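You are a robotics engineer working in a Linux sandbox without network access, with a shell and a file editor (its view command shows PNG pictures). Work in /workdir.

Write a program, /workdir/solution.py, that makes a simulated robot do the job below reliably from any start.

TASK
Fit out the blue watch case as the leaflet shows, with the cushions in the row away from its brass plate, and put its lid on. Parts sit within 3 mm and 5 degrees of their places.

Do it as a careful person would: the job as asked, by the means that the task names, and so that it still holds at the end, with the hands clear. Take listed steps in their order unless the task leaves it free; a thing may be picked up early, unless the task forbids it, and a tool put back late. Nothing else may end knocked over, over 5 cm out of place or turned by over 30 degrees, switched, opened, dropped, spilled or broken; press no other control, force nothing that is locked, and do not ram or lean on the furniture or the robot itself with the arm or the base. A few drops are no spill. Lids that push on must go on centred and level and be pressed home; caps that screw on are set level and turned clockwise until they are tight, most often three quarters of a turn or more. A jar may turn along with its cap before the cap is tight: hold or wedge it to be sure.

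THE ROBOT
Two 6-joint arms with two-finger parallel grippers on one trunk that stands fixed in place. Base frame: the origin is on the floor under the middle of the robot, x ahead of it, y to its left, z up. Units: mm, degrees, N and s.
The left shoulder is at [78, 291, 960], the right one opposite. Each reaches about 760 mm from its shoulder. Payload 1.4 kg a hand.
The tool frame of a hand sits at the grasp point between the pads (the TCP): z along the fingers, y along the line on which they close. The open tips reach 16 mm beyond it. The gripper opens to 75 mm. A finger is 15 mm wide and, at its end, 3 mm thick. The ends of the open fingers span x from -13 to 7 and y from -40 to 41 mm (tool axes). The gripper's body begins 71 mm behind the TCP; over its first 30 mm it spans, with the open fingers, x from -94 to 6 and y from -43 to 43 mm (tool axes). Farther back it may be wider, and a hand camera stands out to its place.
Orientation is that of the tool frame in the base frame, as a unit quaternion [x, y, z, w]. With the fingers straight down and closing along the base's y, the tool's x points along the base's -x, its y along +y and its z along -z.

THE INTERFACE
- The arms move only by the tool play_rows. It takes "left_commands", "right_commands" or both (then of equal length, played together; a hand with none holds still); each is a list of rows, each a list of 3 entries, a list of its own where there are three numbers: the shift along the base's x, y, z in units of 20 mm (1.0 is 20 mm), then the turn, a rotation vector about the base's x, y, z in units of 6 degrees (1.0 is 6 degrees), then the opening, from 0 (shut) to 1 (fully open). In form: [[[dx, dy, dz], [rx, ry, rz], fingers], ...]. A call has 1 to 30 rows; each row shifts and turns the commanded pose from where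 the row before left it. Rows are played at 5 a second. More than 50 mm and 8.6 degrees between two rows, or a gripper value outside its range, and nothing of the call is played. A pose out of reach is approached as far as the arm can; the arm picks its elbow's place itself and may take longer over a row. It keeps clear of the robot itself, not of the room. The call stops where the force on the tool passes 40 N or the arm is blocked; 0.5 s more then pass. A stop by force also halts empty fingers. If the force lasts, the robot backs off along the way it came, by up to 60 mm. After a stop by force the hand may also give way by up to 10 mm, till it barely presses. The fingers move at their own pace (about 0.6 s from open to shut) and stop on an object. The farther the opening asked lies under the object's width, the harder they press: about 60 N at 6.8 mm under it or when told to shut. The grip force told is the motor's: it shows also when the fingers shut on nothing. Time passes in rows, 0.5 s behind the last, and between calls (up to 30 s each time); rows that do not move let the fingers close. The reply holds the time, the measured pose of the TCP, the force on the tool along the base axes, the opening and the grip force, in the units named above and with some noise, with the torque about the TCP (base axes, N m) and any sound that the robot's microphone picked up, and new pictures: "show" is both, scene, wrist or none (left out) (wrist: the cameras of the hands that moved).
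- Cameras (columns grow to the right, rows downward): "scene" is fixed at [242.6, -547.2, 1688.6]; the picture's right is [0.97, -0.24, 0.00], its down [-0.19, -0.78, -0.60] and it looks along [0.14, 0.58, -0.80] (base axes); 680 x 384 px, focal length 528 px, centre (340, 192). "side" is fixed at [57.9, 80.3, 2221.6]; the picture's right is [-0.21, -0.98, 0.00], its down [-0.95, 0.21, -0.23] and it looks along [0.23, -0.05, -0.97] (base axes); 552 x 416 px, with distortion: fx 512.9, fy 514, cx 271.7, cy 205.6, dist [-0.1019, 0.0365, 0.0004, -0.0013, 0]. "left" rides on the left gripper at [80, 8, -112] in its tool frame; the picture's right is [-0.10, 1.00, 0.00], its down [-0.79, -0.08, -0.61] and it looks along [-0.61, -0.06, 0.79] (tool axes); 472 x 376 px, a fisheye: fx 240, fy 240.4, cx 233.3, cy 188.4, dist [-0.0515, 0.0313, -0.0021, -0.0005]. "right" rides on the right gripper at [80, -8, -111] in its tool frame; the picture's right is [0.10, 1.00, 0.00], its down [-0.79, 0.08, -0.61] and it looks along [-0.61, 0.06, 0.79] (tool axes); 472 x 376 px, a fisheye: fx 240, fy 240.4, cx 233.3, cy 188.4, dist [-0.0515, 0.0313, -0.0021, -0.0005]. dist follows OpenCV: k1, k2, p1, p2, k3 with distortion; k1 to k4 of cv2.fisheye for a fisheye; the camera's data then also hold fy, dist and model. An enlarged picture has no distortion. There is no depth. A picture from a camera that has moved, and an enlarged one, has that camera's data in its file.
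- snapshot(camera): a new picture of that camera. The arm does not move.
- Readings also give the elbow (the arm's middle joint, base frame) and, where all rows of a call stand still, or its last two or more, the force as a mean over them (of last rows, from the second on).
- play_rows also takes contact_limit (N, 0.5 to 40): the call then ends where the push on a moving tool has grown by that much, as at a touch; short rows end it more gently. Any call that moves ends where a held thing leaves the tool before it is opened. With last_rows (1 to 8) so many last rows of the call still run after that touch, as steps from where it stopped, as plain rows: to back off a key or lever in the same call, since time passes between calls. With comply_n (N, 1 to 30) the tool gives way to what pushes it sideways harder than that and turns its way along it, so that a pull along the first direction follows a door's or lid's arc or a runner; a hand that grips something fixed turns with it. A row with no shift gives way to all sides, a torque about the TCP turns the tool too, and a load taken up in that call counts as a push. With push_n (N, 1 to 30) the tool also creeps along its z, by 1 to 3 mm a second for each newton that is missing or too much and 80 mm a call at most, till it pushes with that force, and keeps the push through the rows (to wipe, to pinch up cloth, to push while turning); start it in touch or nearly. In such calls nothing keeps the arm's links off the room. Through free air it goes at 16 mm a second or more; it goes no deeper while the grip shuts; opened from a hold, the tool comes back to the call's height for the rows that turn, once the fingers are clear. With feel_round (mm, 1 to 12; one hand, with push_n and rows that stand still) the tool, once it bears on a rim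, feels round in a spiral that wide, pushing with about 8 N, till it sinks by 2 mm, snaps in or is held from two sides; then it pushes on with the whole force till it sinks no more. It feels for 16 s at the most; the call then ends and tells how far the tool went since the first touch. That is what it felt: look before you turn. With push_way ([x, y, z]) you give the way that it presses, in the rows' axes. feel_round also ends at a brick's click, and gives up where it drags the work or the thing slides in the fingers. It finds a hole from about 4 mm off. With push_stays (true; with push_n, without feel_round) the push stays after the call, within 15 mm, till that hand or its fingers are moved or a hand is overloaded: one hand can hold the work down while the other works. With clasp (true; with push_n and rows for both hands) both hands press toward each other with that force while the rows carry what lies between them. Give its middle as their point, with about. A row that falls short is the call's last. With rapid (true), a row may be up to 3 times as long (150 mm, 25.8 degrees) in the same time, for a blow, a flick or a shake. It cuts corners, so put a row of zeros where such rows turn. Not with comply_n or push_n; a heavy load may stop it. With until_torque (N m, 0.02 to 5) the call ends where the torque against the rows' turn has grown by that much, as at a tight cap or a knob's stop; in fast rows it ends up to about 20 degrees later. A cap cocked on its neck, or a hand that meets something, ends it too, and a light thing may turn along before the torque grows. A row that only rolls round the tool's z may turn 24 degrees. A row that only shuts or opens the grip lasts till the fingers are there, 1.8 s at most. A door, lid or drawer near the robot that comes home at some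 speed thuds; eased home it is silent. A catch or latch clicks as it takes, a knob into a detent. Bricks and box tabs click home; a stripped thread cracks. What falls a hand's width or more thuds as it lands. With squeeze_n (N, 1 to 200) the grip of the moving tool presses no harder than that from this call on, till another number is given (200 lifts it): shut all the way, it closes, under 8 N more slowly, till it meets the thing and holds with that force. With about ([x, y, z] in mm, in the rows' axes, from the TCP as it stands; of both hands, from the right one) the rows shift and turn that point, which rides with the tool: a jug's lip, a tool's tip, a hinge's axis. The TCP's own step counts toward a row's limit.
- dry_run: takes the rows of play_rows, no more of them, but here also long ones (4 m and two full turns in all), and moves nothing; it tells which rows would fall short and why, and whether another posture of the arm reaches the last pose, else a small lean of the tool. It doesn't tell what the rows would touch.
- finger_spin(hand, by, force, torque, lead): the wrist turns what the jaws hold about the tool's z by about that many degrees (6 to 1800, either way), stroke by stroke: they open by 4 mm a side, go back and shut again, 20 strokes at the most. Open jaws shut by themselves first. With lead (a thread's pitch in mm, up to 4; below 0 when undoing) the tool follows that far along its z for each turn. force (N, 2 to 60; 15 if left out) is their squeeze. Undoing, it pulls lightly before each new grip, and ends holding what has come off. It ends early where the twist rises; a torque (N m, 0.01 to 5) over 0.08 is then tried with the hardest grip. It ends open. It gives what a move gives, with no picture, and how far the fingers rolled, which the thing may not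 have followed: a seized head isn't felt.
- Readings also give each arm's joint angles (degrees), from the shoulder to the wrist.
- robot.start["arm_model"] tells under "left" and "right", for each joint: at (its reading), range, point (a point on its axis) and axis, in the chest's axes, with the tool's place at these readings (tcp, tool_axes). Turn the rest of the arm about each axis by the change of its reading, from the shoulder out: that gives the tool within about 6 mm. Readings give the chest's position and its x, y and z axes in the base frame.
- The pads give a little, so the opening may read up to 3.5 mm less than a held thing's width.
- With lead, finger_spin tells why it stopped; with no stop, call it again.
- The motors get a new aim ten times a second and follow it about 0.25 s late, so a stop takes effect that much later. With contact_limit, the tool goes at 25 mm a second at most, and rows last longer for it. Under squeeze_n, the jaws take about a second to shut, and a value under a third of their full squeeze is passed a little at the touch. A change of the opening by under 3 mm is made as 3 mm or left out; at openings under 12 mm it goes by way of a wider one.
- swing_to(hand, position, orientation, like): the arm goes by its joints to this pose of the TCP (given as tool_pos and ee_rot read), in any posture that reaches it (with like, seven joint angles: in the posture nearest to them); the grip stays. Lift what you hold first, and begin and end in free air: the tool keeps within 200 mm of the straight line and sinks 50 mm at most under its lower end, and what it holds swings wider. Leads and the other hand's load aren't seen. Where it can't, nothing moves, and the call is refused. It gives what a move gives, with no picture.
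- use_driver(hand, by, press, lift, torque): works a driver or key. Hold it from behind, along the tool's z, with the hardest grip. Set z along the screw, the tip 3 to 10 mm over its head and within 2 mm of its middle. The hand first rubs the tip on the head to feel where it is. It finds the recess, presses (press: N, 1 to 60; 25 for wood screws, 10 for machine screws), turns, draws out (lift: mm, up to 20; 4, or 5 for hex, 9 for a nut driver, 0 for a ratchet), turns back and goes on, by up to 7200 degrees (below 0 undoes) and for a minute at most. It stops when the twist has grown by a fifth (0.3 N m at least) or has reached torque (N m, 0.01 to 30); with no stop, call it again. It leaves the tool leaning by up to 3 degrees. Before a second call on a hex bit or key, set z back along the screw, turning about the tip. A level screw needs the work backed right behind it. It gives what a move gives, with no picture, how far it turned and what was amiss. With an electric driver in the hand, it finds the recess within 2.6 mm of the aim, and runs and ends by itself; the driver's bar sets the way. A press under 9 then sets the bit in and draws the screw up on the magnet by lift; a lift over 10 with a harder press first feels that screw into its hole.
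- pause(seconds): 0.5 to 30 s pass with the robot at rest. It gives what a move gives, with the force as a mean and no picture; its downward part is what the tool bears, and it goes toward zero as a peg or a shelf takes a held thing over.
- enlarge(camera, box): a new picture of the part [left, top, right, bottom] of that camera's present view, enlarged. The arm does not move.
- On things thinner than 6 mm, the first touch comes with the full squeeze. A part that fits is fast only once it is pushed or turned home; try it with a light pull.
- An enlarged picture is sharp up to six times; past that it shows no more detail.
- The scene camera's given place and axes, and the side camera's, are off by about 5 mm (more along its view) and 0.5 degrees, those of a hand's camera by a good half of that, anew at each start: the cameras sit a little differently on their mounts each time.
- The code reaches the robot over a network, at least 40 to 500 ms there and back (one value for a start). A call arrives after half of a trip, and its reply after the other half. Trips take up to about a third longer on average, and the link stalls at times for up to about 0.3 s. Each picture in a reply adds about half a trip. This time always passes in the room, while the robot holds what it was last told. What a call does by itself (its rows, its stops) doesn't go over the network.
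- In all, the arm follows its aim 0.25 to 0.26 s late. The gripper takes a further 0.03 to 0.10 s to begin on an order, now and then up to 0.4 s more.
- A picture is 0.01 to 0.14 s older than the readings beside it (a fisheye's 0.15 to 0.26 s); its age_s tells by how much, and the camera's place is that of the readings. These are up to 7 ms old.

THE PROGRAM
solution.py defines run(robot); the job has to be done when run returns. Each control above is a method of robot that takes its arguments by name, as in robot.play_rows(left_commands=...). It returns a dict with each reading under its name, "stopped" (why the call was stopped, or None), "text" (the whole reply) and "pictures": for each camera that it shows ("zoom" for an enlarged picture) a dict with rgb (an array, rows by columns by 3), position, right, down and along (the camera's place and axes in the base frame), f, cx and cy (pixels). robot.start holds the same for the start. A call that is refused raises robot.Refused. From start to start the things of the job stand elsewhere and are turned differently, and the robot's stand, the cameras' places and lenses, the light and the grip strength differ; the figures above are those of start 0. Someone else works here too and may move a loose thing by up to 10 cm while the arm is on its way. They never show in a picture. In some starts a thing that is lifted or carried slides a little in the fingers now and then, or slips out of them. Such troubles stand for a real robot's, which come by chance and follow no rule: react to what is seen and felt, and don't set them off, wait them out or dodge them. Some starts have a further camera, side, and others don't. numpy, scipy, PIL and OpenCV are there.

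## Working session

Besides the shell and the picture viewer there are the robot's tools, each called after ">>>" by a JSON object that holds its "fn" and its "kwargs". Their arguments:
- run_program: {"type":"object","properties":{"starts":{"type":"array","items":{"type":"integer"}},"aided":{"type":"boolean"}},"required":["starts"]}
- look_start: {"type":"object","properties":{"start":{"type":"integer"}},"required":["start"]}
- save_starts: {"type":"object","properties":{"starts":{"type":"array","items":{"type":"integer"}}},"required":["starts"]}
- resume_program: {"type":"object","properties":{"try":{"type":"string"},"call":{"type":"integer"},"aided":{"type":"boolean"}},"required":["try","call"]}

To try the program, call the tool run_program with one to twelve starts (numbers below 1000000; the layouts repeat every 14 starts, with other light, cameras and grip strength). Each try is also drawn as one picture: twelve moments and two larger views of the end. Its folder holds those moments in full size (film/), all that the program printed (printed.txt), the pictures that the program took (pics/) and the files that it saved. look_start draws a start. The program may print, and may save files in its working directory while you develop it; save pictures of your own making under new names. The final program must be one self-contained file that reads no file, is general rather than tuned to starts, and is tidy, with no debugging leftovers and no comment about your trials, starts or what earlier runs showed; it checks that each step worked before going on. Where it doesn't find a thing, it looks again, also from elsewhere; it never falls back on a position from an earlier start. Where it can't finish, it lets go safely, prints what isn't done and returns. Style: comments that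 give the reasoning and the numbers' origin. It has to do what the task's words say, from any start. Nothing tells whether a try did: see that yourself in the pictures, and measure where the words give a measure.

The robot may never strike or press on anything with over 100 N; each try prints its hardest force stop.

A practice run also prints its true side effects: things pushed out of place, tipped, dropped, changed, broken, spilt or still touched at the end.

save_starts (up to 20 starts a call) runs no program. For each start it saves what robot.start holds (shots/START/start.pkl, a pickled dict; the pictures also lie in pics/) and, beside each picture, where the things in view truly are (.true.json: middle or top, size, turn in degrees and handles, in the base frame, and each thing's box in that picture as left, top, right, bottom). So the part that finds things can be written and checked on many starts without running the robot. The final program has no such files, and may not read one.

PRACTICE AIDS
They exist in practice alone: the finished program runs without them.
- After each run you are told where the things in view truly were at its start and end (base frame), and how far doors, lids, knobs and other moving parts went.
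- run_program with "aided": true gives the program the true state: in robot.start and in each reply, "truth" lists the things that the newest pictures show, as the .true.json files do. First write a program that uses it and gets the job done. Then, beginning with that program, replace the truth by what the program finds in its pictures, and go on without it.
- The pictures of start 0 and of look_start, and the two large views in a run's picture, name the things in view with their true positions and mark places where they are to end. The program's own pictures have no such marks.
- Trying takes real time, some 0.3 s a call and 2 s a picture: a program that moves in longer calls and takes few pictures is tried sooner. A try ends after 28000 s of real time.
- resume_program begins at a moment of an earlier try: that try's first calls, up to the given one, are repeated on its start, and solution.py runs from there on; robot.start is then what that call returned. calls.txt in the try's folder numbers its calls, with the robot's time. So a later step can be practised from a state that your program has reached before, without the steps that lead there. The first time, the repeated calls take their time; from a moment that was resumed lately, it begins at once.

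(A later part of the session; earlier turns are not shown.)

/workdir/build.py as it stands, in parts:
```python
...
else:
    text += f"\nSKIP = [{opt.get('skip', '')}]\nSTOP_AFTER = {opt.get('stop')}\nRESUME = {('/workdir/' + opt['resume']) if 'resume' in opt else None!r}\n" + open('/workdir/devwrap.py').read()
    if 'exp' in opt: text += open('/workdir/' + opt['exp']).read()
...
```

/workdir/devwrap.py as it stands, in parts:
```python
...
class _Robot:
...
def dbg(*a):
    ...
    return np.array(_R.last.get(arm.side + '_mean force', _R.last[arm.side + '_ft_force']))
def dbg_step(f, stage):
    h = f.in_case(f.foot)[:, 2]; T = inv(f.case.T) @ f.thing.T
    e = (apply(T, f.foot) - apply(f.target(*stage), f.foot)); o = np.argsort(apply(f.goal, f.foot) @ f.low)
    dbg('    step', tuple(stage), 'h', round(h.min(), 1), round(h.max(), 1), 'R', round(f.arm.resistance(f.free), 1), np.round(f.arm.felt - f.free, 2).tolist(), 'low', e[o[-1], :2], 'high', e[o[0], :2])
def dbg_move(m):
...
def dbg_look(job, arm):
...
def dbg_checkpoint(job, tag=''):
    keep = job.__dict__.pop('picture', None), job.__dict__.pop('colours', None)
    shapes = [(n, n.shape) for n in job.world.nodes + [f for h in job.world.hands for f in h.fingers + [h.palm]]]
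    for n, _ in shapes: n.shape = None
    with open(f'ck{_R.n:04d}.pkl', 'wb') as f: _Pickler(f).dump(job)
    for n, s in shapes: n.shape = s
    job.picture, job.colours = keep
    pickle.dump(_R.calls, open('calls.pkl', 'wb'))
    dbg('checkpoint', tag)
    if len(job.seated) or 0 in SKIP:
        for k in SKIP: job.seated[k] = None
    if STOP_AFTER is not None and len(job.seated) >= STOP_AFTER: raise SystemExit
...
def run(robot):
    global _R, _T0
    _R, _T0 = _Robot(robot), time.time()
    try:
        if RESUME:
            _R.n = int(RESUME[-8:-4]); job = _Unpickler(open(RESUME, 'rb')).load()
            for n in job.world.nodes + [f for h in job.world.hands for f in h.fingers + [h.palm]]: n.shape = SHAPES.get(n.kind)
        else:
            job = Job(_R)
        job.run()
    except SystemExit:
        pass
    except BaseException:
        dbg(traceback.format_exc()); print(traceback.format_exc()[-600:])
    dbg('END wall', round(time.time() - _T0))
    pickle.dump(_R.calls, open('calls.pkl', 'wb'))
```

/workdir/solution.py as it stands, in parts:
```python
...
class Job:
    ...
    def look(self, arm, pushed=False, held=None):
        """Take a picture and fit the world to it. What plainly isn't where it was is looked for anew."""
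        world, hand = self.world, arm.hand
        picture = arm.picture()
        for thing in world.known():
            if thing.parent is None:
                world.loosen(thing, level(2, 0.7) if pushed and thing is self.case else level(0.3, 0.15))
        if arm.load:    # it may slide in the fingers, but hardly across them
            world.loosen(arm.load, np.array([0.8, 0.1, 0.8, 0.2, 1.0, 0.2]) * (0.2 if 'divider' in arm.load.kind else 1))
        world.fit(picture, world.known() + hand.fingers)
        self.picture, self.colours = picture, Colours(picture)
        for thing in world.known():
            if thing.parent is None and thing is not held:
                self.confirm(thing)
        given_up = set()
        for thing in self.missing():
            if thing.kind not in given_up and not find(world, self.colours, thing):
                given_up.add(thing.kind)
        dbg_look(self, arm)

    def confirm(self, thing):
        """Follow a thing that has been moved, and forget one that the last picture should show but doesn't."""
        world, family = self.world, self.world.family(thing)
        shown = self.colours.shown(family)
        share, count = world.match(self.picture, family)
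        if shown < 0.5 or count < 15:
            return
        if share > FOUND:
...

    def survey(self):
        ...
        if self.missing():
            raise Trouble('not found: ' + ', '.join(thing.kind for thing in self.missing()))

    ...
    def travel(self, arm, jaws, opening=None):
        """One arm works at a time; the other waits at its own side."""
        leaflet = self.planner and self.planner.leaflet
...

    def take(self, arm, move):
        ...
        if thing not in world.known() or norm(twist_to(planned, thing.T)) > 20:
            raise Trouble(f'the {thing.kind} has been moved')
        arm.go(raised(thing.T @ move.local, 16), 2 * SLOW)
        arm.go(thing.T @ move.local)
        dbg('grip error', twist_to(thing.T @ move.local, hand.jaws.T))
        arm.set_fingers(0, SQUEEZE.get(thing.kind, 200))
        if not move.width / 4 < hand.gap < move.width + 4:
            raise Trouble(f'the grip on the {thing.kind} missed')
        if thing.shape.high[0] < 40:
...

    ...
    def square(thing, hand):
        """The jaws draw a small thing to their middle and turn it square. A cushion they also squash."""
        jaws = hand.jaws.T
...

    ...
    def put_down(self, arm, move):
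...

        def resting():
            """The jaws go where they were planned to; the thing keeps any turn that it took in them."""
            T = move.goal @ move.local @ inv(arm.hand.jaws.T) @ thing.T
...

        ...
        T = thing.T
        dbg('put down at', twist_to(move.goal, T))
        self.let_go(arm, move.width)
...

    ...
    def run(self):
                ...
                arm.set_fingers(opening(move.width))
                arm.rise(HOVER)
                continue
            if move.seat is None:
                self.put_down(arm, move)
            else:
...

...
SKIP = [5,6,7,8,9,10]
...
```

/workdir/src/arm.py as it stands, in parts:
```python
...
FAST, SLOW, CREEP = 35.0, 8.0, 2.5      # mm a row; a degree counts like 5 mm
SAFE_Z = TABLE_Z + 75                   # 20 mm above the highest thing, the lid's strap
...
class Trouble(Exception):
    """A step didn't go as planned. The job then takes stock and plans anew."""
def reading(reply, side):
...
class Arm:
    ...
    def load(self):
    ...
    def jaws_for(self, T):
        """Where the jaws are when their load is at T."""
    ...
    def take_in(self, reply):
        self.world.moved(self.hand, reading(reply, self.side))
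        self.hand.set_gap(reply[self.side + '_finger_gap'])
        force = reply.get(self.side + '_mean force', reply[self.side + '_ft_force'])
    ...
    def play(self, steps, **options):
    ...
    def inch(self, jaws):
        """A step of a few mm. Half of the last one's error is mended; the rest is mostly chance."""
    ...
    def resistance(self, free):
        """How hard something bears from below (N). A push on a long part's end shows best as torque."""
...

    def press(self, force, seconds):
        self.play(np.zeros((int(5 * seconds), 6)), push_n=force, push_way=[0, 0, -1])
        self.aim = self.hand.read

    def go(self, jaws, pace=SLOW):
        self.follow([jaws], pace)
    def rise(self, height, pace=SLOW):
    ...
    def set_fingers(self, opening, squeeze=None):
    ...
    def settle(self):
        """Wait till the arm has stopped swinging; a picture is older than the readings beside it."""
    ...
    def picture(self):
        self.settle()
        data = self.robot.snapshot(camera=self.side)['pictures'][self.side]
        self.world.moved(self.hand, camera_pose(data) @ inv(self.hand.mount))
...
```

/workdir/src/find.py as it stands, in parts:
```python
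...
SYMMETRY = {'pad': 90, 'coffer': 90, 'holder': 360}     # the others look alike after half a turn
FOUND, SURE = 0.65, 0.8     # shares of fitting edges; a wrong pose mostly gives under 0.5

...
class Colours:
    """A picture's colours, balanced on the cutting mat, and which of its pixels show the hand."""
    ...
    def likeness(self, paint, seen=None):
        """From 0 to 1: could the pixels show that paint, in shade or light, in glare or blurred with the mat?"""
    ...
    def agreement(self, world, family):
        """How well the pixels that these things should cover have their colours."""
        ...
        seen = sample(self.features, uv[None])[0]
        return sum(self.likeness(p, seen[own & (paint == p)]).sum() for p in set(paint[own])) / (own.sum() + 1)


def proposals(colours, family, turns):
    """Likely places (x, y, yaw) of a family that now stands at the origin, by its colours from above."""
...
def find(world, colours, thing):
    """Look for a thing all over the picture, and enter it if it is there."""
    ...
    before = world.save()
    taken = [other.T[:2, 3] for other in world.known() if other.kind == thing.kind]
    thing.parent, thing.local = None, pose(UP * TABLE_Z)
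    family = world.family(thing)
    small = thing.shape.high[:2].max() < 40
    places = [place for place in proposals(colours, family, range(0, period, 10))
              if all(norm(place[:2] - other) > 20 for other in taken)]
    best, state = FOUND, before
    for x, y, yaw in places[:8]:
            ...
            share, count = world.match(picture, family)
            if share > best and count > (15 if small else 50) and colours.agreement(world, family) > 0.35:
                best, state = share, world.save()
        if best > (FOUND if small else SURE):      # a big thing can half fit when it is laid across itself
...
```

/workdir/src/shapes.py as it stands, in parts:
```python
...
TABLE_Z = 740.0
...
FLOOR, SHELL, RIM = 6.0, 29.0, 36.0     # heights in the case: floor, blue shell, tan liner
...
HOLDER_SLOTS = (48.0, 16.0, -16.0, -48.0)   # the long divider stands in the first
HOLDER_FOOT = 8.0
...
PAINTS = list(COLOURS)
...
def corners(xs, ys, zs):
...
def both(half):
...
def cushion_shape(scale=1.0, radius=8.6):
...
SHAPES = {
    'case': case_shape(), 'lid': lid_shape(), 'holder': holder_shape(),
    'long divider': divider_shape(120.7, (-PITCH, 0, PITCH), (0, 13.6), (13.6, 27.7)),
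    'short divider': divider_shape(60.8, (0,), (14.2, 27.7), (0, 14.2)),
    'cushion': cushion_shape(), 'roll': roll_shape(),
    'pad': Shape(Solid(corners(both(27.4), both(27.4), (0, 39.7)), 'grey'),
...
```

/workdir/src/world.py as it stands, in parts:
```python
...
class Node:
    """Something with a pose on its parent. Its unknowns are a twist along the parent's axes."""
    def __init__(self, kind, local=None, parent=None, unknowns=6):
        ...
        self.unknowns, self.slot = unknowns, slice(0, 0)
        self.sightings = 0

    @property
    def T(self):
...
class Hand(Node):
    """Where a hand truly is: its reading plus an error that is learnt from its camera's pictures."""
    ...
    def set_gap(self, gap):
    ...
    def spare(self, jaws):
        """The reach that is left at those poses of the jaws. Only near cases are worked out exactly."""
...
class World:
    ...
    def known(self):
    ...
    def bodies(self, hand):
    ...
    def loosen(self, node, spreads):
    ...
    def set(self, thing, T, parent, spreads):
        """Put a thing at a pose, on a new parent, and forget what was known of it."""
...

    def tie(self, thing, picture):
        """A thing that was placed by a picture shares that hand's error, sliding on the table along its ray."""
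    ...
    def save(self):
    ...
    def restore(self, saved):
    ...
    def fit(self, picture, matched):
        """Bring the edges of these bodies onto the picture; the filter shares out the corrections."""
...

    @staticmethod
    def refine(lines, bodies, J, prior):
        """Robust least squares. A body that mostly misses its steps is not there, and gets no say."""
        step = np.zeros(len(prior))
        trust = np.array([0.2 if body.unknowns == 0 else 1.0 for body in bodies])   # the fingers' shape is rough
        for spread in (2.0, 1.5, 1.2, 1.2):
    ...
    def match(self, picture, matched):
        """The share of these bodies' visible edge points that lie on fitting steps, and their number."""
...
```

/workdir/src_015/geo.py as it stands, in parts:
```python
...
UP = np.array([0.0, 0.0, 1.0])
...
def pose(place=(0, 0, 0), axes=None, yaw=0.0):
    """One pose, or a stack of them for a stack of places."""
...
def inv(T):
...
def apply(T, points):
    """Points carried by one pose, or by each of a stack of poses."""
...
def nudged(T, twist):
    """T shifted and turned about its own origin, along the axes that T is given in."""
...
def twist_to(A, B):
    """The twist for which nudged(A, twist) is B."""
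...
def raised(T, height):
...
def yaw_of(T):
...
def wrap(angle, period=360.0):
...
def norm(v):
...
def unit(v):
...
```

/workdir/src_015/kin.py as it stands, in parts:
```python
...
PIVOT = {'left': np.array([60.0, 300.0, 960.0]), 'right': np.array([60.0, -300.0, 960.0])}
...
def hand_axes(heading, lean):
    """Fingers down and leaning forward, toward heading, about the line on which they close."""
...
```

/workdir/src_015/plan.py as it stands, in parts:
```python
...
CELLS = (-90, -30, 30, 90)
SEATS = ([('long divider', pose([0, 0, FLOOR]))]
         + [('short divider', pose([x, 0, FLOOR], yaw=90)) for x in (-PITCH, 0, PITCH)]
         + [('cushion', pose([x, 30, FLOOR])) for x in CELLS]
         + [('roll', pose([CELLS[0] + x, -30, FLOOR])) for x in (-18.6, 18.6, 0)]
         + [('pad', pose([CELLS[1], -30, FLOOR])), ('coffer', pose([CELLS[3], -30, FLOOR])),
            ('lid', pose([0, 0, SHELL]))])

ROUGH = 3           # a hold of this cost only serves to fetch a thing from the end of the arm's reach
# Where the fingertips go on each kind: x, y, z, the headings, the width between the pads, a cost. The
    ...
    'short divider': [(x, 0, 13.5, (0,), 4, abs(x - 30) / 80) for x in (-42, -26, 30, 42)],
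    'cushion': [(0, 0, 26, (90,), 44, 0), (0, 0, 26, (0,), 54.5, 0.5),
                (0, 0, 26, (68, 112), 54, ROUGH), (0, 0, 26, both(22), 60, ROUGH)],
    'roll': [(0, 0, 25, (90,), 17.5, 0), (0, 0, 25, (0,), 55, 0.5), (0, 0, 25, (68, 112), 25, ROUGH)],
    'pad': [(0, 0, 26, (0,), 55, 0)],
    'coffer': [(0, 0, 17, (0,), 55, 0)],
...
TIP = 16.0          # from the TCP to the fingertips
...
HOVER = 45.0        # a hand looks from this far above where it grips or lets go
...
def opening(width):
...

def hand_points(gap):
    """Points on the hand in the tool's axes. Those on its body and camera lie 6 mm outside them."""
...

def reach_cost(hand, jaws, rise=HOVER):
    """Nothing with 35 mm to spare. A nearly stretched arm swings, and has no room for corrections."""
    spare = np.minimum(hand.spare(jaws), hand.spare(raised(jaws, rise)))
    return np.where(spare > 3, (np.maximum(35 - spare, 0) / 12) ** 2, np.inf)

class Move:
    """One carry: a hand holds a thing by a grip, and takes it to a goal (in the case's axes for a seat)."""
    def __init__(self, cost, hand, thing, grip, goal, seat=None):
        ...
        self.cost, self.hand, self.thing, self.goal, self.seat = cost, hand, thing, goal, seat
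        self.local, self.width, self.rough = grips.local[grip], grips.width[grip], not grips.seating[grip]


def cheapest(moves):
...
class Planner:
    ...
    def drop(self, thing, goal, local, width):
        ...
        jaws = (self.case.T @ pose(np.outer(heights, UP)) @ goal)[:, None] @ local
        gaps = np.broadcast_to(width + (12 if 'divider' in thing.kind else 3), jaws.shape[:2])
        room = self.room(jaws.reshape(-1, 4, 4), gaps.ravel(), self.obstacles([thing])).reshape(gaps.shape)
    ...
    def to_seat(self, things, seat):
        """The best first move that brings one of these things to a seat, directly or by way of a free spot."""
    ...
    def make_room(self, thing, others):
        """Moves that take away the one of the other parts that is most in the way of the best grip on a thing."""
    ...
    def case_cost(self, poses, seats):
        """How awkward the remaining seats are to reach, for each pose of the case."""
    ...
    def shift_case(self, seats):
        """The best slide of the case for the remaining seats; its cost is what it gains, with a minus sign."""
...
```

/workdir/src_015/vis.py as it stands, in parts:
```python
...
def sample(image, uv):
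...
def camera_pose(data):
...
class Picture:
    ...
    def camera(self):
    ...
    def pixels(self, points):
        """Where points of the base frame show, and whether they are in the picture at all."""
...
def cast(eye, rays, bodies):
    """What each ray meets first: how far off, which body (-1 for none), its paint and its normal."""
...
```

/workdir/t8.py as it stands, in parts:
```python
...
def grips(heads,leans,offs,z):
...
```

```bash
cd /workdir && cp -r src src_018 && python3 - <<'E'
import re
def sub(f,a,b,n=1):
    s=open(f).read(); assert s.count(a)>=1,(f,a); open(f,'w').write(s.replace(a,b) if n==0 else s.replace(a,b,n))
# world: forget
sub('src/world.py',"""        self.sightings = 0

    @property""","""        self.sightings, self.last_seen = 0, None

    @property""")
sub('src/world.py',"""    def tie(self, thing, picture):""","""    @staticmethod
    def forget(thing):
        thing.last_seen, thing.parent, thing.local, thing.sightings = thing.T, None, None, 0

    def tie(self, thing, picture):""")
# find: continuity of the turn, no doubles
sub('src/find.py',"""    taken = [other.T[:2, 3] for other in world.known() if other.kind == thing.kind]
    thing.parent, thing.local = None, pose(UP * TABLE_Z)
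    family = world.family(thing)
    small = thing.shape.high[:2].max() < 40
    places = [place for place in proposals(colours, family, range(0, period, 10))
              if all(norm(place[:2] - other) > 20 for other in taken)]
""","""    others = [other.T[:2, 3] for other in world.known() if other.kind == thing.kind]

    def vacant(place):
        return all(norm(place[:2] - other) > 20 for other in others)

    # Of the turns that look alike, those nearest to the last one seen are tried: the case's two ends differ.
    first = 0 if thing.last_seen is None else yaw_of(thing.last_seen) - period / 2
    thing.local = pose(UP * TABLE_Z)
    family, small = world.family(thing), thing.kind in SMALL
    places = list(filter(vacant, proposals(colours, family, first + np.arange(0, period, 10))))
""")
sub('src/find.py',"""            if share > best and count > (15 if small else 50) and colours.agreement(world, family) > 0.35:
                best, state""","""            if (share > best and count > (15 if small else 50) and vacant(thing.T[:, 3])
                    and colours.agreement(world, family) > 0.35):
                best, state""")
sub('src/find.py',"""FOUND, SURE =""","""SMALL = ('cushion', 'roll', 'pad', 'coffer')
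FOUND, SURE =""")
sub('src/find.py',"""def proposals(colours""","""    def plate_side(self, world, case):
        \"\"\"A vector toward the side of the case that shows the brass plate, or away from a side that is plain blue.\"\"\"
        eye, found = self.picture.camera[:3, 3], np.zeros(3)
        for side in both(1):
            points = apply(case.T, corners((-14, 0, 14), (side * 67.5,), (13, 16, 19)))
            rays, outward = unit(points - eye), side * case.T[:3, 1]
            uv, inside = self.picture.pixels(points)
            shown = inside & (rays @ outward < -0.25)
            shown &= cast(eye, rays, world.bodies(self.picture.hand))[0] > norm(points - eye) - 2
            brass, blue = (self.likeness(PAINTS.index(paint), sample(self.features, uv[None])[0]) for paint in ('brass', 'blue'))
            found += outward * np.mean(shown * (brass - blue / 2))
        return found


def proposals(colours""")
s=open('src/find.py').read().replace("(own.sum() + 1)\n\n\n    def plate_side","(own.sum() + 1)\n\n    def plate_side"); open('src/find.py','w').write(s)
# plan
sub('src/plan.py',"""def hand_points(gap):""","""def release(width):
    \"\"\"The opening at which the jaws let go; under 12 mm they would first open wider.\"\"\"
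    return np.maximum(width + 7, 16)


def hand_points(gap):""")
sub('src/plan.py',"""gaps = np.broadcast_to(width + (12 if 'divider' in thing.kind else 3), jaws.shape[:2])""","""gaps = np.broadcast_to(release(width), jaws.shape[:2])""")
sub('src/plan.py',"""not grips.seating[grip]
""","""not grips.seating[grip]
        self.origin = thing.parent, thing.local
""")
sub('src/plan.py',"""    'cushion': [(0, 0, 26, (90,), 44, 0), (0, 0, 26, (0,), 54.5, 0.5),""","""    'cushion': [(0, 0, 26, (90,), 44, 0), (0, 0, 26, (0,), 54.5, 0.5), (0, 0, 32.5, (90,), 44, HIGH),""")
sub('src/plan.py',"""    'roll': [(0, 0, 25, (90,), 17.5, 0), (0, 0, 25, (0,), 55, 0.5), (0, 0, 25, (68, 112), 25, ROUGH)],
    'pad': [(0, 0, 26, (0,), 55, 0)],""","""    'roll': [(0, 0, 25, (90,), 17.5, 0), (0, 0, 25, (0,), 55, 0.5), (0, 0, 33, (0,), 55, HIGH),
             (0, 0, 25, (68, 112), 25, ROUGH)],
    'pad': [(0, 0, 26, (0,), 55, 0), (0, 0, 33, (0,), 55, HIGH)],""")
sub('src/plan.py',"""ROUGH = 3           #""","""HIGH = 2.5          # a hold of this cost serves to take a part out of the case again
ROUGH = 3           #""")
# arm
sub('src/arm.py',"""    def press(self, force, seconds):
        self.play(np.zeros((int(5 * seconds), 6)), push_n=force, push_way=[0, 0, -1])
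        self.aim = self.hand.read

""","""    def sway(self, twist):
        \"\"\"Out by that twist, as far to the other side, and back.\"\"\"
        self.play(np.outer([1] * 4 + [-1] * 8 + [1] * 4 + [0] * 3, twist / 4))

""")
E
cat > src/fit.py <<'E'
from arm import *
# ------------------------------------------------------------------------------------------------
# Fitting a held part into its seat
# ------------------------------------------------------------------------------------------------

TOUCH = 2.3         # N; five times the noise, and less than it takes to pivot the long divider in the jaws
SWAY = 5.5          # mm; the soft wrist gives by about 3 before a part that rests on a rim begins to slide
MISSES = (1.3, -1.3, 0, 2.5, -2.5, 0)       # mm; where to aim after each miss of a slot, which catches within 1.5


class Fitting:
    """A part has half a millimetre of play, and the arm strays by as much. So the part comes down
    tilted and a little off to one side, till its low corner is between the walls. It slides over
    till that corner bears on them, and only then comes level. Each step is short and ends by feeling
    for resistance. A divider that has landed beside its slot is swayed across it; any part that
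    still doesn't go on is lifted and aimed anew.

    A stage is the low corner's height, how far the part has slid toward it, and the share of the tilt.
    """

    def __init__(self, case, arm, goal, look):
        self.case, self.arm, self.thing, self.goal, self.look = case, arm, arm.load, goal, look
        kind = self.thing.kind
        seen = np.sign((inv(case.T) @ arm.hand.T)[:2, 0])       # the camera's side
        near = np.sign(apply(inv(case.T), PIVOT[arm.side]) - goal[:3, 3])[:2]   # tilting this way spares the reach
        # The low side; how much lower it is along x and y; the low corner's depth; the slide's start and end.
        low, dip, self.depth, self.before, self.after = {
            'long divider': ((seen[0], 0), 18, 23, 0, 2.5),
            'short divider': ((0, seen[1]), 18, 23, 0.3, 2.5),
            'cushion': ((0, 0), 0, 25, 0, 0),
            'roll': ((np.sign(goal[0, 3] - CELLS[0]), near[1]), (0, 9), 27.5, -3, 2.5),
            'pad': (near, 9, 27.5, -3, 2.5),
            'coffer': (near, 9, 27.5, -3, 2.5),
            'lid': (near, (9, 7), 30, 3.5, -4)}[kind]
        self.low, self.slotted = np.r_[low, 0], 'divider' in kind
        self.across = np.cross(UP, self.low)
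        self.foot = np.array(corners(*zip(self.thing.shape.low[:2], self.thing.shape.high[:2]), (0,)))
        size = np.ptp(apply(goal, self.foot), axis=0)[:2]
        self.tilt = np.degrees(np.cross(UP, np.r_[np.multiply(low, dip) / size, 0]))
        self.corner, self.length = np.r_[low * size / 2, 0], size.max()
        self.offset = np.zeros(2)       # mm across a divider: of all of it, and of its high end alone
        self.free = arm.felt

    def target(self, height, slid, tilted, sway=(0, 0)):
        aside, swung = self.offset + sway
        turn = UP * swung / self.length
        shift = self.low * slid + self.across * aside - np.cross(turn, self.corner)
        T = nudged(self.goal, np.r_[shift, self.tilt * tilted + np.degrees(turn)])
        return raised(T, height - apply(T, self.foot)[:, 2].min())

    def jaws(self, *stage):
        return self.arm.jaws_for(self.case.T @ self.target(*stage))

    def in_case(self, points):
        return apply(inv(self.case.T) @ self.thing.T, points)

    def heights(self):
        return self.in_case(self.foot)[:, 2]

    def pass_through(self, start, end, limit=TOUCH, sway=(SWAY, 0)):
        """Step from one stage to another. False as soon as something is in the way, and stays there."""
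        way = norm(apply(self.target(*end), self.foot) - apply(self.target(*start), self.foot)).max()
        for stage in np.linspace(start, end, int(np.ceil(way / 3.2)) + 1)[1:]:
            self.arm.inch(self.jaws(*stage))
            dbg_step(self, stage)
            if self.arm.resistance(self.free) > limit and self.slotted and self.heights().max() > self.goal[2, 3] + 5:
                self.arm.sway(twist_to(self.jaws(*stage), self.jaws(*stage, sway)))
                dbg_step(self, stage, 'sway')
            if self.arm.resistance(self.free) > limit:
                return False
        return True

    def dip(self):
        """Bring the low corner between the walls. False if it has landed on them."""
        hover = (RIM + 12, self.before, 1)
        self.arm.go(self.jaws(*hover))
        self.look()
        self.free = self.arm.felt
        passed = self.pass_through(hover, (self.depth, self.before, 1))
        dbg('  dip', passed, self.heights().min(), self.offset, self.before)
        return passed or self.heights().min() < (RIM + SHELL) / 2

    def level(self):
        """Slide the low corner home and bring the others down beside it. Gives the last stage, if they are in."""
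        home = (self.depth, self.after, 1)
        self.pass_through((self.depth, self.before, 1), home, np.inf)
        self.look(pushed=True)
        if self.slotted:    # the low end is in its slot, so any offset that it seems to have is the picture's
            self.offset[0] = (self.in_case(self.goal[:3, :3].T @ self.corner) - self.goal[:3, 3]) @ self.across
        self.arm.inch(self.jaws(*home))
        # The lid lands on the shell. The others are in once their high corner is well below its top.
        inside = max(SHELL - 4, self.goal[2, 3] + 3.5)
        last = (inside - 8, self.after, 0.35) if self.slotted else (inside - 4, self.after, 0)
        passed = self.pass_through(home, last, 2 * TOUCH if self.thing.kind == 'lid' else TOUCH, (0, SWAY))
        dbg('  level', passed, self.heights().max(), self.offset, self.after)
        return last if passed or self.heights().max() < inside else None

    def sink(self, stage, drop):
        """Go down till the part stands, or till it is that far above its seat. False if it sticks."""
        bottom = self.goal[2, 3] + (drop or -5)
        self.pass_through(stage, (min(bottom, stage[0]), self.after / 3, 0), 2 * TOUCH)
        dbg('  sink', drop, self.arm.resistance(self.free), twist_to(self.goal, inv(self.case.T) @ self.thing.T))
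        return self.heights().mean() < self.goal[2, 3] + drop + 5

    def enter(self, drop):
        """True once the part is in."""
        before, aim = self.before, np.zeros(2)
        misses = itertools.cycle(MISSES), itertools.cycle(MISSES)
        for _ in range(7):
            self.offset = aim.copy()
            dipped = self.dip()
            stage = dipped and self.level()
            if stage and self.sink(stage, drop):
                return True
            if self.slotted and dipped:     # the low end may have landed on the shell, or come down inside the liner
                aim[1] = next(misses[1])
                self.before = before - np.clip(aim[1], -1.3, 1.3)
            elif self.slotted:
                aim[0] = next(misses[0])
            elif dipped:
                self.after += np.sign(self.after)
            else:
                self.before += 0.8 * np.sign(self.before)
            self.arm.rise(RIM + 10 - self.heights().min())
        return False
E
cat > src/job.py <<'E'
from fit import *
# ------------------------------------------------------------------------------------------------
# The job
# ------------------------------------------------------------------------------------------------

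PARK = {side: pose([270, sign * 450, 980], hand_axes(sign * 30, 0)) for side, sign in (('left', 1), ('right', -1))}
# Where the hands look from: x, y, z, heading, lean. The first four show the whole table.
VIEWS = [('left', 340, 260, 970, 0, 0), ('left', 470, 260, 990, 0, 12),
         ('right', 340, -160, 970, 0, 0), ('right', 470, -160, 990, 0, 12),
         ('right', 400, -20, 950, 30, 5), ('right', 400, -300, 970, -15, 5),
         ('left', 400, 420, 970, 20, 5), ('left', 400, 110, 950, -25, 5),
         ('left', 560, 330, 960, 0, 25), ('left', 290, 200, 940, -20, -10),
         ('right', 560, -230, 960, 0, 25), ('right', 290, -200, 940, 20, -10)]
SQUEEZE = {'cushion': 5, 'roll': 20, 'pad': 25, 'coffer': 25, 'case': 30}      # N; the others take the full grip
TOLERANCE = 2.7, 4.5        # mm and degrees: the task's, less the pictures' error
PATIENCE = 12               # moves and setbacks in a row that bring no new part into the case


class Job:
    def __init__(self, robot):
        hands = []
        for side in PIVOT:
            hands.append(Hand(side, reading(robot.start, side), camera_pose(robot.start['pictures'][side])))
            hands[-1].set_gap(robot.start[side + '_finger_gap'])
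        self.case, self.holder = Node('case'), Node('holder')
        self.parts = [Node(kind) for kind, _ in SEATS]
        # Big things are looked for first, as they hide the small ones and tell most about the hand's error.
        self.world = World(hands, [self.case, self.holder] + sorted(self.parts, key=lambda part: part.kind != 'lid'))
        for divider, y in zip(self.parts, HOLDER_SLOTS):
            divider.parent, divider.local = self.holder, pose([0, y, HOLDER_FOOT])
            self.world.loosen(divider, [1, 0.3, 0.2, 1, 0.1, 0.2])
        self.arms = {hand.kind: Arm(robot, self.world, hand) for hand in hands}
        self.picture = self.colours = self.planner = self.move = None
        self.plate = np.zeros(3)        # the sum of what the pictures say of the way that the brass plate faces
        self.seated = {}                # for each step that is done, the move that did it

    # -------------------------------------------------------------------------------------- seeing

    def missing(self):
        return [thing for thing in self.world.things if thing.local is None]

    def look(self, arm, pushed=False, gripped=None):
        """Take a picture and fit the world to it. What plainly isn't where it was is looked for anew."""
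        world, hand = self.world, arm.hand
        self.picture = arm.picture()
        for thing in world.known():
            if thing.parent is None:
                world.loosen(thing, level(2, 0.7) if pushed and thing is self.case else level(0.3, 0.15))
        if arm.load:    # it may slide in the fingers, but hardly across them
            world.loosen(arm.load, np.array([0.8, 0.1, 0.8, 0.2, 1.0, 0.2]) * (0.2 if 'divider' in arm.load.kind else 1))
        dbg_held(arm)
        world.fit(self.picture, world.known() + hand.fingers)
        if arm.load and world.match(self.picture, [arm.load])[0] < FOUND:
            self.refit(arm.load, [5, 0.1, 5, 0.2, 6, 0.2])
        dbg_held(arm, self.picture)
        self.colours = Colours(self.picture)
        for thing in world.known():
            if thing.parent is None and thing is not gripped:
                self.confirm(thing)
        given_up = set()
        for thing in self.missing():
            if thing.kind not in given_up and not find(world, self.colours, thing):
                given_up.add(thing.kind)
        if self.case.sightings and not self.seated:
            self.plate += self.colours.plate_side(world, self.case)
            dbg('plate', self.plate * 10)
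        dbg_look(self, arm)

    def refit(self, thing, spreads):
        """See whether a thing fits the last picture clearly better some way off, and if so take it to be there."""
        world, family = self.world, self.world.family(thing)
        before, share = world.save(), world.match(self.picture, family)[0]
        world.loosen(thing, spreads)
        world.fit(self.picture, family)
        dbg('refit', thing.kind, thing.sightings, share, world.match(self.picture, family), twist_to(before[1][world.nodes.index(thing)]['local'], thing.local))
        if world.match(self.picture, family)[0] > max(share + 0.1, FOUND):
            return True
        world.restore(before)
        return False

    def confirm(self, thing):
        """Follow a thing that has been moved, and forget one that the last picture should show but doesn't."""
        family = self.world.family(thing)
        shown = self.colours.shown(family)
        share, count = self.world.match(self.picture, family)
        steep = unit(self.picture.camera[:3, 3] - thing.T[:3, 3])[2] > 0.3      # a flat view tells little
        if shown < 0.5 or count < 15:
            return
        if share > FOUND:
            thing.sightings += 1
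        elif not self.refit(thing, level(6, 8 if thing.kind in SMALL else 2)):
            if shown > 0.7 and steep and (share < 0.45 or not thing.sightings):
                dbg('lost', thing.kind, thing.T[:3, 3])
                self.world.forget(thing)

    def expect(self, thing, planned):
        if thing not in self.world.known() or norm(twist_to(planned, thing.T)) > 20:
            raise Trouble(f'the {thing.kind} has been moved')

    def surveyed(self):
        """At first each thing has to be seen twice, and the plate's side has to be clear."""
        return not self.missing() and (self.planner or abs(self.plate @ self.case.T[:3, 1]) > 0.5
                                       and all(thing.sightings or thing.parent for thing in self.world.things))

    def survey(self):
        """Look round till everything is found; for a thing that was lost, first near its last place."""
        views = VIEWS
        if self.planner and self.missing():
            last = self.missing()[0].last_seen[:2, 3]
            views = sorted(VIEWS, key=lambda view: norm(last - view[1:3] - [40, 0]))
        for side, x, y, z, heading, lean in views:
            if self.surveyed():
                break
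            self.travel(self.arms[side], pose([x, y, z], hand_axes(heading, lean)), 75)
            self.look(self.arms[side])
        if self.missing() and not self.planner:
            raise Trouble('not found: ' + ', '.join(thing.kind for thing in self.missing()))
        if self.case.local is None:
            raise Trouble('not found: case')
        if not self.seated and self.plate @ self.case.T[:3, 1] > 0:
            self.world.set(self.case, self.case.T @ pose(yaw=180), None, level(3, 1))
        self.planner = self.planner or Planner(self.world, self.case)

    def overlook(self, lean):
        """Look at the case from the robot's side, with the hand that reaches such a view best."""
        views = {}
        for side, pivot in PIVOT.items():
            out = unit((self.case.T[:3, 3] - pivot) * [1, 1, 0])
            views[side] = pose(self.case.T[:3, 3] - 90 * out + 130 * UP, hand_axes(np.degrees(np.arctan2(out[1], out[0])), lean))
        side = max(views, key=lambda side: self.arms[side].hand.spare(views[side][None])[0])
        self.travel(self.arms[side], views[side], 75)
        self.look(self.arms[side])

    def sits(self, move):
        """Whether the last picture shows the part in its seat. One that is not is entered where it is."""
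        thing = move.thing
        if thing not in self.world.known():
            return True         # the case is being looked for, and the part is checked again later
        share, count = self.world.match(self.picture, [thing])
        if count > 15 and share < FOUND:
            self.refit(thing, [3, 3, 8, 4, 4, 3] if thing.kind in SMALL else [1, 1, 6, 1.5, 1.5, 0.5])
        off = twist_to(move.goal, thing.local)
        dbg('  seated', thing.kind, off, share, count)
        return norm(off[:3]) < TOLERANCE[0] and norm(off[3:]) < TOLERANCE[1]

    # -------------------------------------------------------------------------------------- moving

    def travel(self, arm, jaws, opening=None):
        """One arm works at a time; the other waits at its own side."""
        for other in self.arms.values():
            if other is not arm:
                self.park(other)
        if opening and not arm.load:
            arm.opening = opening
        arm.travel(jaws, self.planner and self.planner.leaflet)

    def park(self, arm):
        if norm(twist_to(arm.hand.read, PARK[arm.side])[:3]) > 40:
            arm.travel(PARK[arm.side], self.planner and self.planner.leaflet)

    def take(self, arm, move):
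        thing, world, hand = move.thing, self.world, arm.hand
        planned = thing.T
        self.travel(arm, raised(planned @ move.local, HOVER), opening(move.width))
        self.look(arm)
        self.expect(thing, planned)
        arm.go(raised(thing.T @ move.local, 16), 2 * SLOW)
        arm.go(thing.T @ move.local)
        dbg('grip error', twist_to(thing.T @ move.local, hand.jaws.T))
        arm.set_fingers(0, SQUEEZE.get(thing.kind, 200))
        if not move.width / 4 < hand.gap < move.width + 4:
            arm.set_fingers(opening(move.width))
            raise Trouble(f'the grip on the {thing.kind} missed')
        if thing.kind in SMALL:
            self.square(thing, hand)
        world.loosen(thing, level(1, 8 if move.rough else 2))
        self.look(arm, gripped=thing)
        if thing not in world.known():
            arm.set_fingers(opening(move.width))
            raise Trouble(f'the {thing.kind} has been moved')
        dbg('gap', hand.gap, move.width, 'in hand', twist_to(inv(move.local), inv(hand.jaws.T) @ thing.T))
        world.set(thing, thing.T, hand, [0.5, 0.15, 0.5, 0.2, 0.3, 0.15])
        if thing is not self.case:
            arm.rise(20)

    @staticmethod
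    def square(thing, hand):
        """The jaws draw a small thing to their middle and turn it square. A cushion they also squash."""
        jaws = hand.jaws.T
        across = unit(jaws[:3, 1] * [1, 1, 0])
        turn = wrap(np.degrees(np.arctan2(across[1], across[0])) - yaw_of(thing.T), 90)
        shift = across * (across @ (apply(jaws, [0, 0, TIP]) - thing.T[:3, 3]))
        thing.local = inv(thing.parent.T if thing.parent else np.eye(4)) @ nudged(thing.T, np.r_[shift, 0, 0, turn])
        if thing.kind == 'cushion':
            squashed = abs(across @ thing.T[:3, :3]) > 0.7
            thing.shape = cushion_shape(np.where(squashed, (hand.gap + 0.5) / (2 * thing.shape.high), 1))

    def let_go(self, arm, T, parent, spreads):
        """Open the hand, and enter its load at that pose."""
        thing = arm.load
        thing.shape = SHAPES[thing.kind]
        self.world.set(thing, T, parent, spreads)
        arm.set_fingers(float(release(self.move.width)))

    def put_down(self, arm, goal):
        """Set the load on the table; the case only slides there."""
        thing, move = arm.load, self.move

        def on_table(T):
            return pose([T[0, 3], T[1, 3], TABLE_Z], yaw=yaw_of(T))

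        def resting():
            """The jaws go where they were planned to; the thing keeps any turn that it took in them."""
            return arm.jaws_for(on_table(goal @ move.local @ inv(arm.hand.jaws.T) @ thing.T))

        if thing is self.case:
            arm.go(resting())
        else:
            self.travel(arm, raised(resting(), 25))
            self.look(arm)
            arm.go(raised(resting(), 8))
            arm.go(raised(resting(), -1), CREEP)
        dbg('put down at', twist_to(goal, thing.T))
        self.let_go(arm, on_table(thing.T), None, level(2, 2))
        arm.rise(HOVER, 2 * SLOW)
        self.look(arm)

    def put_back(self, arm):
        """Return the load to where it was taken from, so that it can be taken anew."""
        parent, local = self.move.origin
        if parent is None:
            return self.put_down(arm, local)
        if parent.local is None:
            raise Trouble(f'not found: {parent.kind}')
        planned, height = parent.T, local[2, 3]
        self.travel(arm, arm.jaws_for(raised(planned @ local, 35)))
        self.look(arm)
        self.expect(parent, planned)
        Fitting(parent, arm, local, None).pass_through((height + 35, 0, 0), (height - 3, 0, 0))
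        self.let_go(arm, parent.T @ local, parent, [1.5, 0.5, 2, 1, 1, 0.5])
        arm.rise(HOVER, 2 * SLOW)

    def seat(self, arm, move):
        """Bring the load into its seat. False if it can't be done with this grip."""
        thing, planned = move.thing, self.case.T

        def look(pushed=False):
            self.look(arm, pushed)
            self.expect(self.case, planned)

        def drop():
            grip = inv(thing.T) @ arm.hand.jaws.T
            if not np.isfinite(reach_cost(arm.hand, (self.case.T @ move.goal @ grip)[None], 40, -6))[0]:
                return np.inf
            return self.planner.drop(thing, move.goal, grip[None], np.array([move.width]))[0]

        if drop() > 25:
            return False
        above = raised(move.goal, RIM + 28 - move.goal[2, 3])
        if thing.kind == 'lid':     # it hides what is under it, so the case is first looked at from beside
            side = np.sign(apply(inv(planned), PIVOT[arm.side])[1])
            self.travel(arm, arm.jaws_for(planned @ pose([0, side * 110, 20]) @ above))
            look()
            arm.go(arm.jaws_for(self.case.T @ above), 2 * SLOW)
        else:
            self.travel(arm, arm.jaws_for(planned @ above))
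            look()
        height = drop()
        if height > 25 or not Fitting(self.case, arm, move.goal, look).enter(height):
            return False
        spreads = [0.5, 0.3, 2, 0.5, 1, 0.1] if 'divider' in thing.kind else [1, 1, 1, 1, 1, 1]
        self.seated[move.seat] = move
        self.let_go(arm, self.case.T @ move.goal, self.case, abs(np.kron(np.eye(2), move.goal[:3, :3]) @ spreads))
        arm.rise(2 * HOVER if thing.kind == 'lid' else HOVER, 2 * SLOW)
        self.look(arm, pushed=True)
        return True

    def recover(self):
        """After a setback: see what the hands still hold, and lift them clear."""
        for arm in self.arms.values():
            arm.settle()
            thing = arm.load
            if thing is self.case:
                self.let_go(arm, pose([*thing.T[:2, 3], TABLE_Z], yaw=yaw_of(thing.T)), None, level(10, 5))
            elif thing and arm.hand.gap < self.move.width / 4:
                print(f'The {thing.kind} has slipped out of the hand.')
                thing.shape = SHAPES[thing.kind]
                self.world.forget(thing)
            if arm.hand.T[2, 3] < SAFE_Z + HOVER:
                arm.rise(HOVER)

    # ------------------------------------------------------------------------------------ deciding

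    def next_move(self):
        planner, done = self.planner, [move.thing for move in self.seated.values()]
        seats = [seat for seat in range(len(SEATS)) if seat not in self.seated]
        loose = [part for part in self.parts if part not in done and part in self.world.known()]
        things = [part for part in loose if part.kind == SEATS[seats[0]][0]]
        if not things:
            raise Trouble(f'not found: {SEATS[seats[0]][0]}')
        if not self.seated or planner.case_cost(self.case.T[None], seats[:1])[0] > 4:
            move = planner.shift_case(seats)
            if move.cost < -5:
                return move
        things = [part for part in things if part.parent is self.case] or things     # one that sits badly comes first
        move = planner.to_seat(things, seats[0])
        if np.isinf(move.cost):
            others = [part for part in loose if part.kind in SMALL and part is not things[0]]
            move = cheapest([move] + planner.make_room(things[0], others))
        if np.isinf(move.cost):
            raise Trouble(f'no hand can take the {things[0].kind} to its place')
        return move

    def step(self):
        """Take stock; then make the next move, or go on with the one under way."""
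        self.survey()
        if not any(arm.load for arm in self.arms.values()):
            self.move = self.next_move()
            dbg_move(self.move)
            self.take(self.arms[self.move.hand.kind], self.move)
        move, arm = self.move, self.arms[self.move.hand.kind]
        if move.seat is None:
            self.put_down(arm, move.goal)
        elif self.seat(arm, move):
            self.check(move)
        else:
            print(f'The {move.thing.kind} does not go in as it is held, and is put back.')
            self.put_back(arm)

    def check(self, move):
        """A part that seems to sit badly gets a second look. So does the lid, and all that it will cover."""
        if not self.sits(move) or move.seat >= len(SEATS) - 2:
            self.overlook(30 if move.thing.kind == 'lid' else 10)
            for each in list(self.seated.values()) if move.seat == len(SEATS) - 2 else [move]:
                if not self.sits(each):
                    print(f'The {each.thing.kind} sits badly, and is taken out again.')
                    del self.seated[each.seat]

    def run(self):
        most = idle = 0
        while len(self.seated) < len(SEATS) and idle < PATIENCE:
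            dbg_checkpoint(self)
            try:
                if idle and self.troubled:
                    self.recover()
                self.troubled = False
                self.step()
            except Trouble as trouble:
                print(f'Setback: {trouble}.')
                self.troubled = True
            most, idle = (len(self.seated), int(self.troubled)) if len(self.seated) > most else (most, idle + 1)
        self.finish()

    def finish(self):
        """Lay down anything that is still held, take the hands away and report."""
        try:
            if self.troubled:
                self.recover()
            for arm in self.arms.values():
                if arm.load:
                    self.put_back(arm)
            for arm in self.arms.values():
                self.park(arm)
        except Trouble as trouble:
            print(f'Setback: {trouble}.')
        undone = [kind for seat, (kind, _) in enumerate(SEATS) if seat not in self.seated]
        print('Not in place: ' + ', '.join(undone) + '.' if undone else 'The case is fitted out and its lid is on.')


def run(robot):
    Job(robot).run()
E
python3 - <<'E'
def sub(f,a,b):
    s=open(f).read(); assert a in s,(f,a); open(f,'w').write(s.replace(a,b,1))
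sub('/workdir/src/plan.py','def reach_cost(hand, jaws, rise=HOVER):','def reach_cost(hand, jaws, rise=HOVER, least=3):')
sub('/workdir/src/plan.py','np.where(spare > 3,','np.where(spare > least,')
sub('/workdir/src/job.py',"""        self.seated = {}                # for each step that is done, the move that did it
""","""        self.seated = {}                # for each step that is done, the move that did it
        self.troubled = False
""")
sub('/workdir/src/job.py',"""                if idle and self.troubled:
                    self.recover()
                self.troubled = False
""","""                if self.troubled:
                    self.recover()
""")
sub('/workdir/src/job.py',"""(len(self.seated), int(self.troubled))""","""(len(self.seated), 0)""")
sub('/workdir/src/job.py',"""                arm.rise(HOVER)

    # ---""","""                arm.rise(HOVER)
        self.troubled = False

    # ---""")
d='/workdir/devwrap.py'
sub(d,"def dbg_step(f, stage):","""_print = print
def print(*a, **k):
    if 'file' not in k: _print(f'{_R.n:4d} {_R.t:6.1f} PRINT', *a, file=_LOG)
    _print(*a, **k)
_held = [None]
def dbg_held(arm, picture=None):
    if not arm.load: return
    if picture is None: _held[0] = arm.load.local
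    else: dbg('  held', twist_to(_held[0], arm.load.local), arm.world.match(picture, [arm.load]), 'gap', arm.hand.gap)
def dbg_step(f, stage, tag='step'):""")
sub(d,"dbg('    step', tuple(stage)","dbg('    ' + tag, tuple(stage)")
sub(d,"for k in SKIP: job.seated[k] = None","for k in SKIP: job.seated[k] = Move(0, None, Node('cushion'), 0, None, k)")
sub(d,"    _R, _T0 = _Robot(robot), time.time()\n","    _R, _T0 = _Robot(robot), time.time()\n    pickle.dump(dict(robot.start, pictures={k: v for k, v in robot.start['pictures'].items() if k in ('left', 'right')}), open('start.pkl', 'wb'))\n")
E
python3 build.py dev
```

```text
1829 lines
```

```bash
cd /workdir && cat > ed.py <<'E'
def sub(f,a,b):
    f='/workdir/'+f; s=open(f).read(); assert s.count(a)==1,(f,s.count(a),a); open(f,'w').write(s.replace(a,b))
def between(f,a,b,new):
    f='/workdir/'+f; s=open(f).read(); assert s.count(a)==1,(f,s.count(a),a); i=s.index(a); j=s.index(b,i+1); open(f,'w').write(s[:i]+new+s[j:])
E
python3 - <<'E'
from ed import *
sub('src/fit.py',"""        seen = np.sign((inv(case.T) @ arm.hand.T)[:2, 0])       # the camera's side
""","""        seen = goal[:2, 0].round() * np.sign(self.thing.T[:3, 0] @ arm.hand.T[:3, 0])      # the end near the camera
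""")
sub('src/fit.py',"((seen[0], 0), 18","(seen, 18")
sub('src/fit.py',"((0, seen[1]), 18","(seen, 18")
between('src/job.py',"    def overlook(self, lean):","    # -------------------------------------------------------------------------------------- moving",'''    def overlook(self, leans):
        """Point a hand at the case from 150 mm off, with the first of these leans at which one can."""
        middle = apply(self.case.T, 20 * UP)
        for lean, side in itertools.product(leans, sorted(PIVOT, key=lambda side: norm(middle - PIVOT[side]))):
            x, y, _ = middle - PIVOT[side]
            view = pose(middle, hand_axes(np.degrees(np.arctan2(y, x)), lean)) @ pose([15, 0, -150])
            if self.arms[side].hand.spare(view[None])[0] > 15:
                break
        self.travel(self.arms[side], view, 75)
        self.look(self.arms[side])

    def sits(self, move):
        """Whether the last picture shows the part in its seat. One that is not is entered where it is."""
        thing = move.thing
        if thing not in self.world.known():
            raise Trouble('the case has been moved')
        share, count = self.world.match(self.picture, [thing])
        if count > 15 and share < FOUND:
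            self.refit(thing, [3, 3, 8, 4, 4, 3] if thing.kind in SMALL else [1, 1, 6, 1.5, 1.5, 0.5])
        off = twist_to(move.goal, thing.local)
        dbg('  seated', thing.kind, off, share, count)
        return norm(off[:3]) < TOLERANCE[0] and norm(off[3:]) < TOLERANCE[1]

    def check(self):
        """A part that seems to sit badly gets a second look. So does the lid, and before it all that it covers."""
        move, lid = self.unchecked, len(SEATS) - 1
        last = move.seat == lid or all(seat in self.seated for seat in range(lid))
        if not self.sits(move) or last:
            self.overlook((30, 40, 50) if move.seat == lid else (10, 20, 30, 40))
            for each in list(self.seated.values()) if last and move.seat != lid else [move]:
                dbg_skip(each)
                if each.thing and not self.sits(each):
                    print(f'The {each.thing.kind} sits badly, and is taken out again.')
                    del self.seated[each.seat]
        self.unchecked = None

''')
sub('src/job.py',"                dbg_skip(each)\n","")
between('src/job.py',"    def step(self):","    def run(self):",'''    def carry(self):
        """Make the next move, or go on with the one under way."""
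        if not any(arm.load for arm in self.arms.values()):
            self.move = self.next_move()
            dbg_move(self.move)
            self.take(self.arms[self.move.hand.kind], self.move)
        move, arm = self.move, self.arms[self.move.hand.kind]
        if move.seat is None:
            self.put_down(arm, move.goal)
        elif not self.seat(arm, move):
            print(f'The {move.thing.kind} does not go in as it is held, and is put back.')
            self.put_back(arm)

''')
sub('src/job.py',"while len(self.seated) < len(SEATS) and idle < PATIENCE:","while (len(self.seated) < len(SEATS) or self.unchecked) and idle < PATIENCE:")
sub('src/job.py',"""                self.step()
""","""                self.survey()
                if not self.unchecked:
                    self.carry()
                if self.unchecked:
                    self.check()
""")
sub('src/job.py',"self.seated[move.seat] = move\n","self.seated[move.seat] = self.unchecked = move\n")
sub('src/job.py',"self.planner = self.move = None","self.planner = self.move = self.unchecked = None")
sub('devwrap.py',"""job.seated[k] = Move(0, None, Node('cushion'), 0, None, k)""","""
            job.seated[k] = Move(0, None, Node('cushion'), 0, None, k); job.seated[k].thing = None""")
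E
python3 build.py dev; grep -n "seen = goal" -B3 -A3 src/fit.py
```

```text
1835 lines
21-    def __init__(self, case, arm, goal, look):
22-        self.case, self.arm, self.thing, self.goal, self.look = case, arm, arm.load, goal, look
23-        kind = self.thing.kind
24:        seen = goal[:2, 0].round() * np.sign(self.thing.T[:3, 0] @ arm.hand.T[:3, 0])      # the end near the camera
25-        near = np.sign(apply(inv(case.T), PIVOT[arm.side]) - goal[:3, 3])[:2]   # tilting this way spares the reach
26-        # The low side; how much lower it is along x and y; the low corner's depth; the slide's start and end.
27-        low, dip, self.depth, self.before, self.after = {
```

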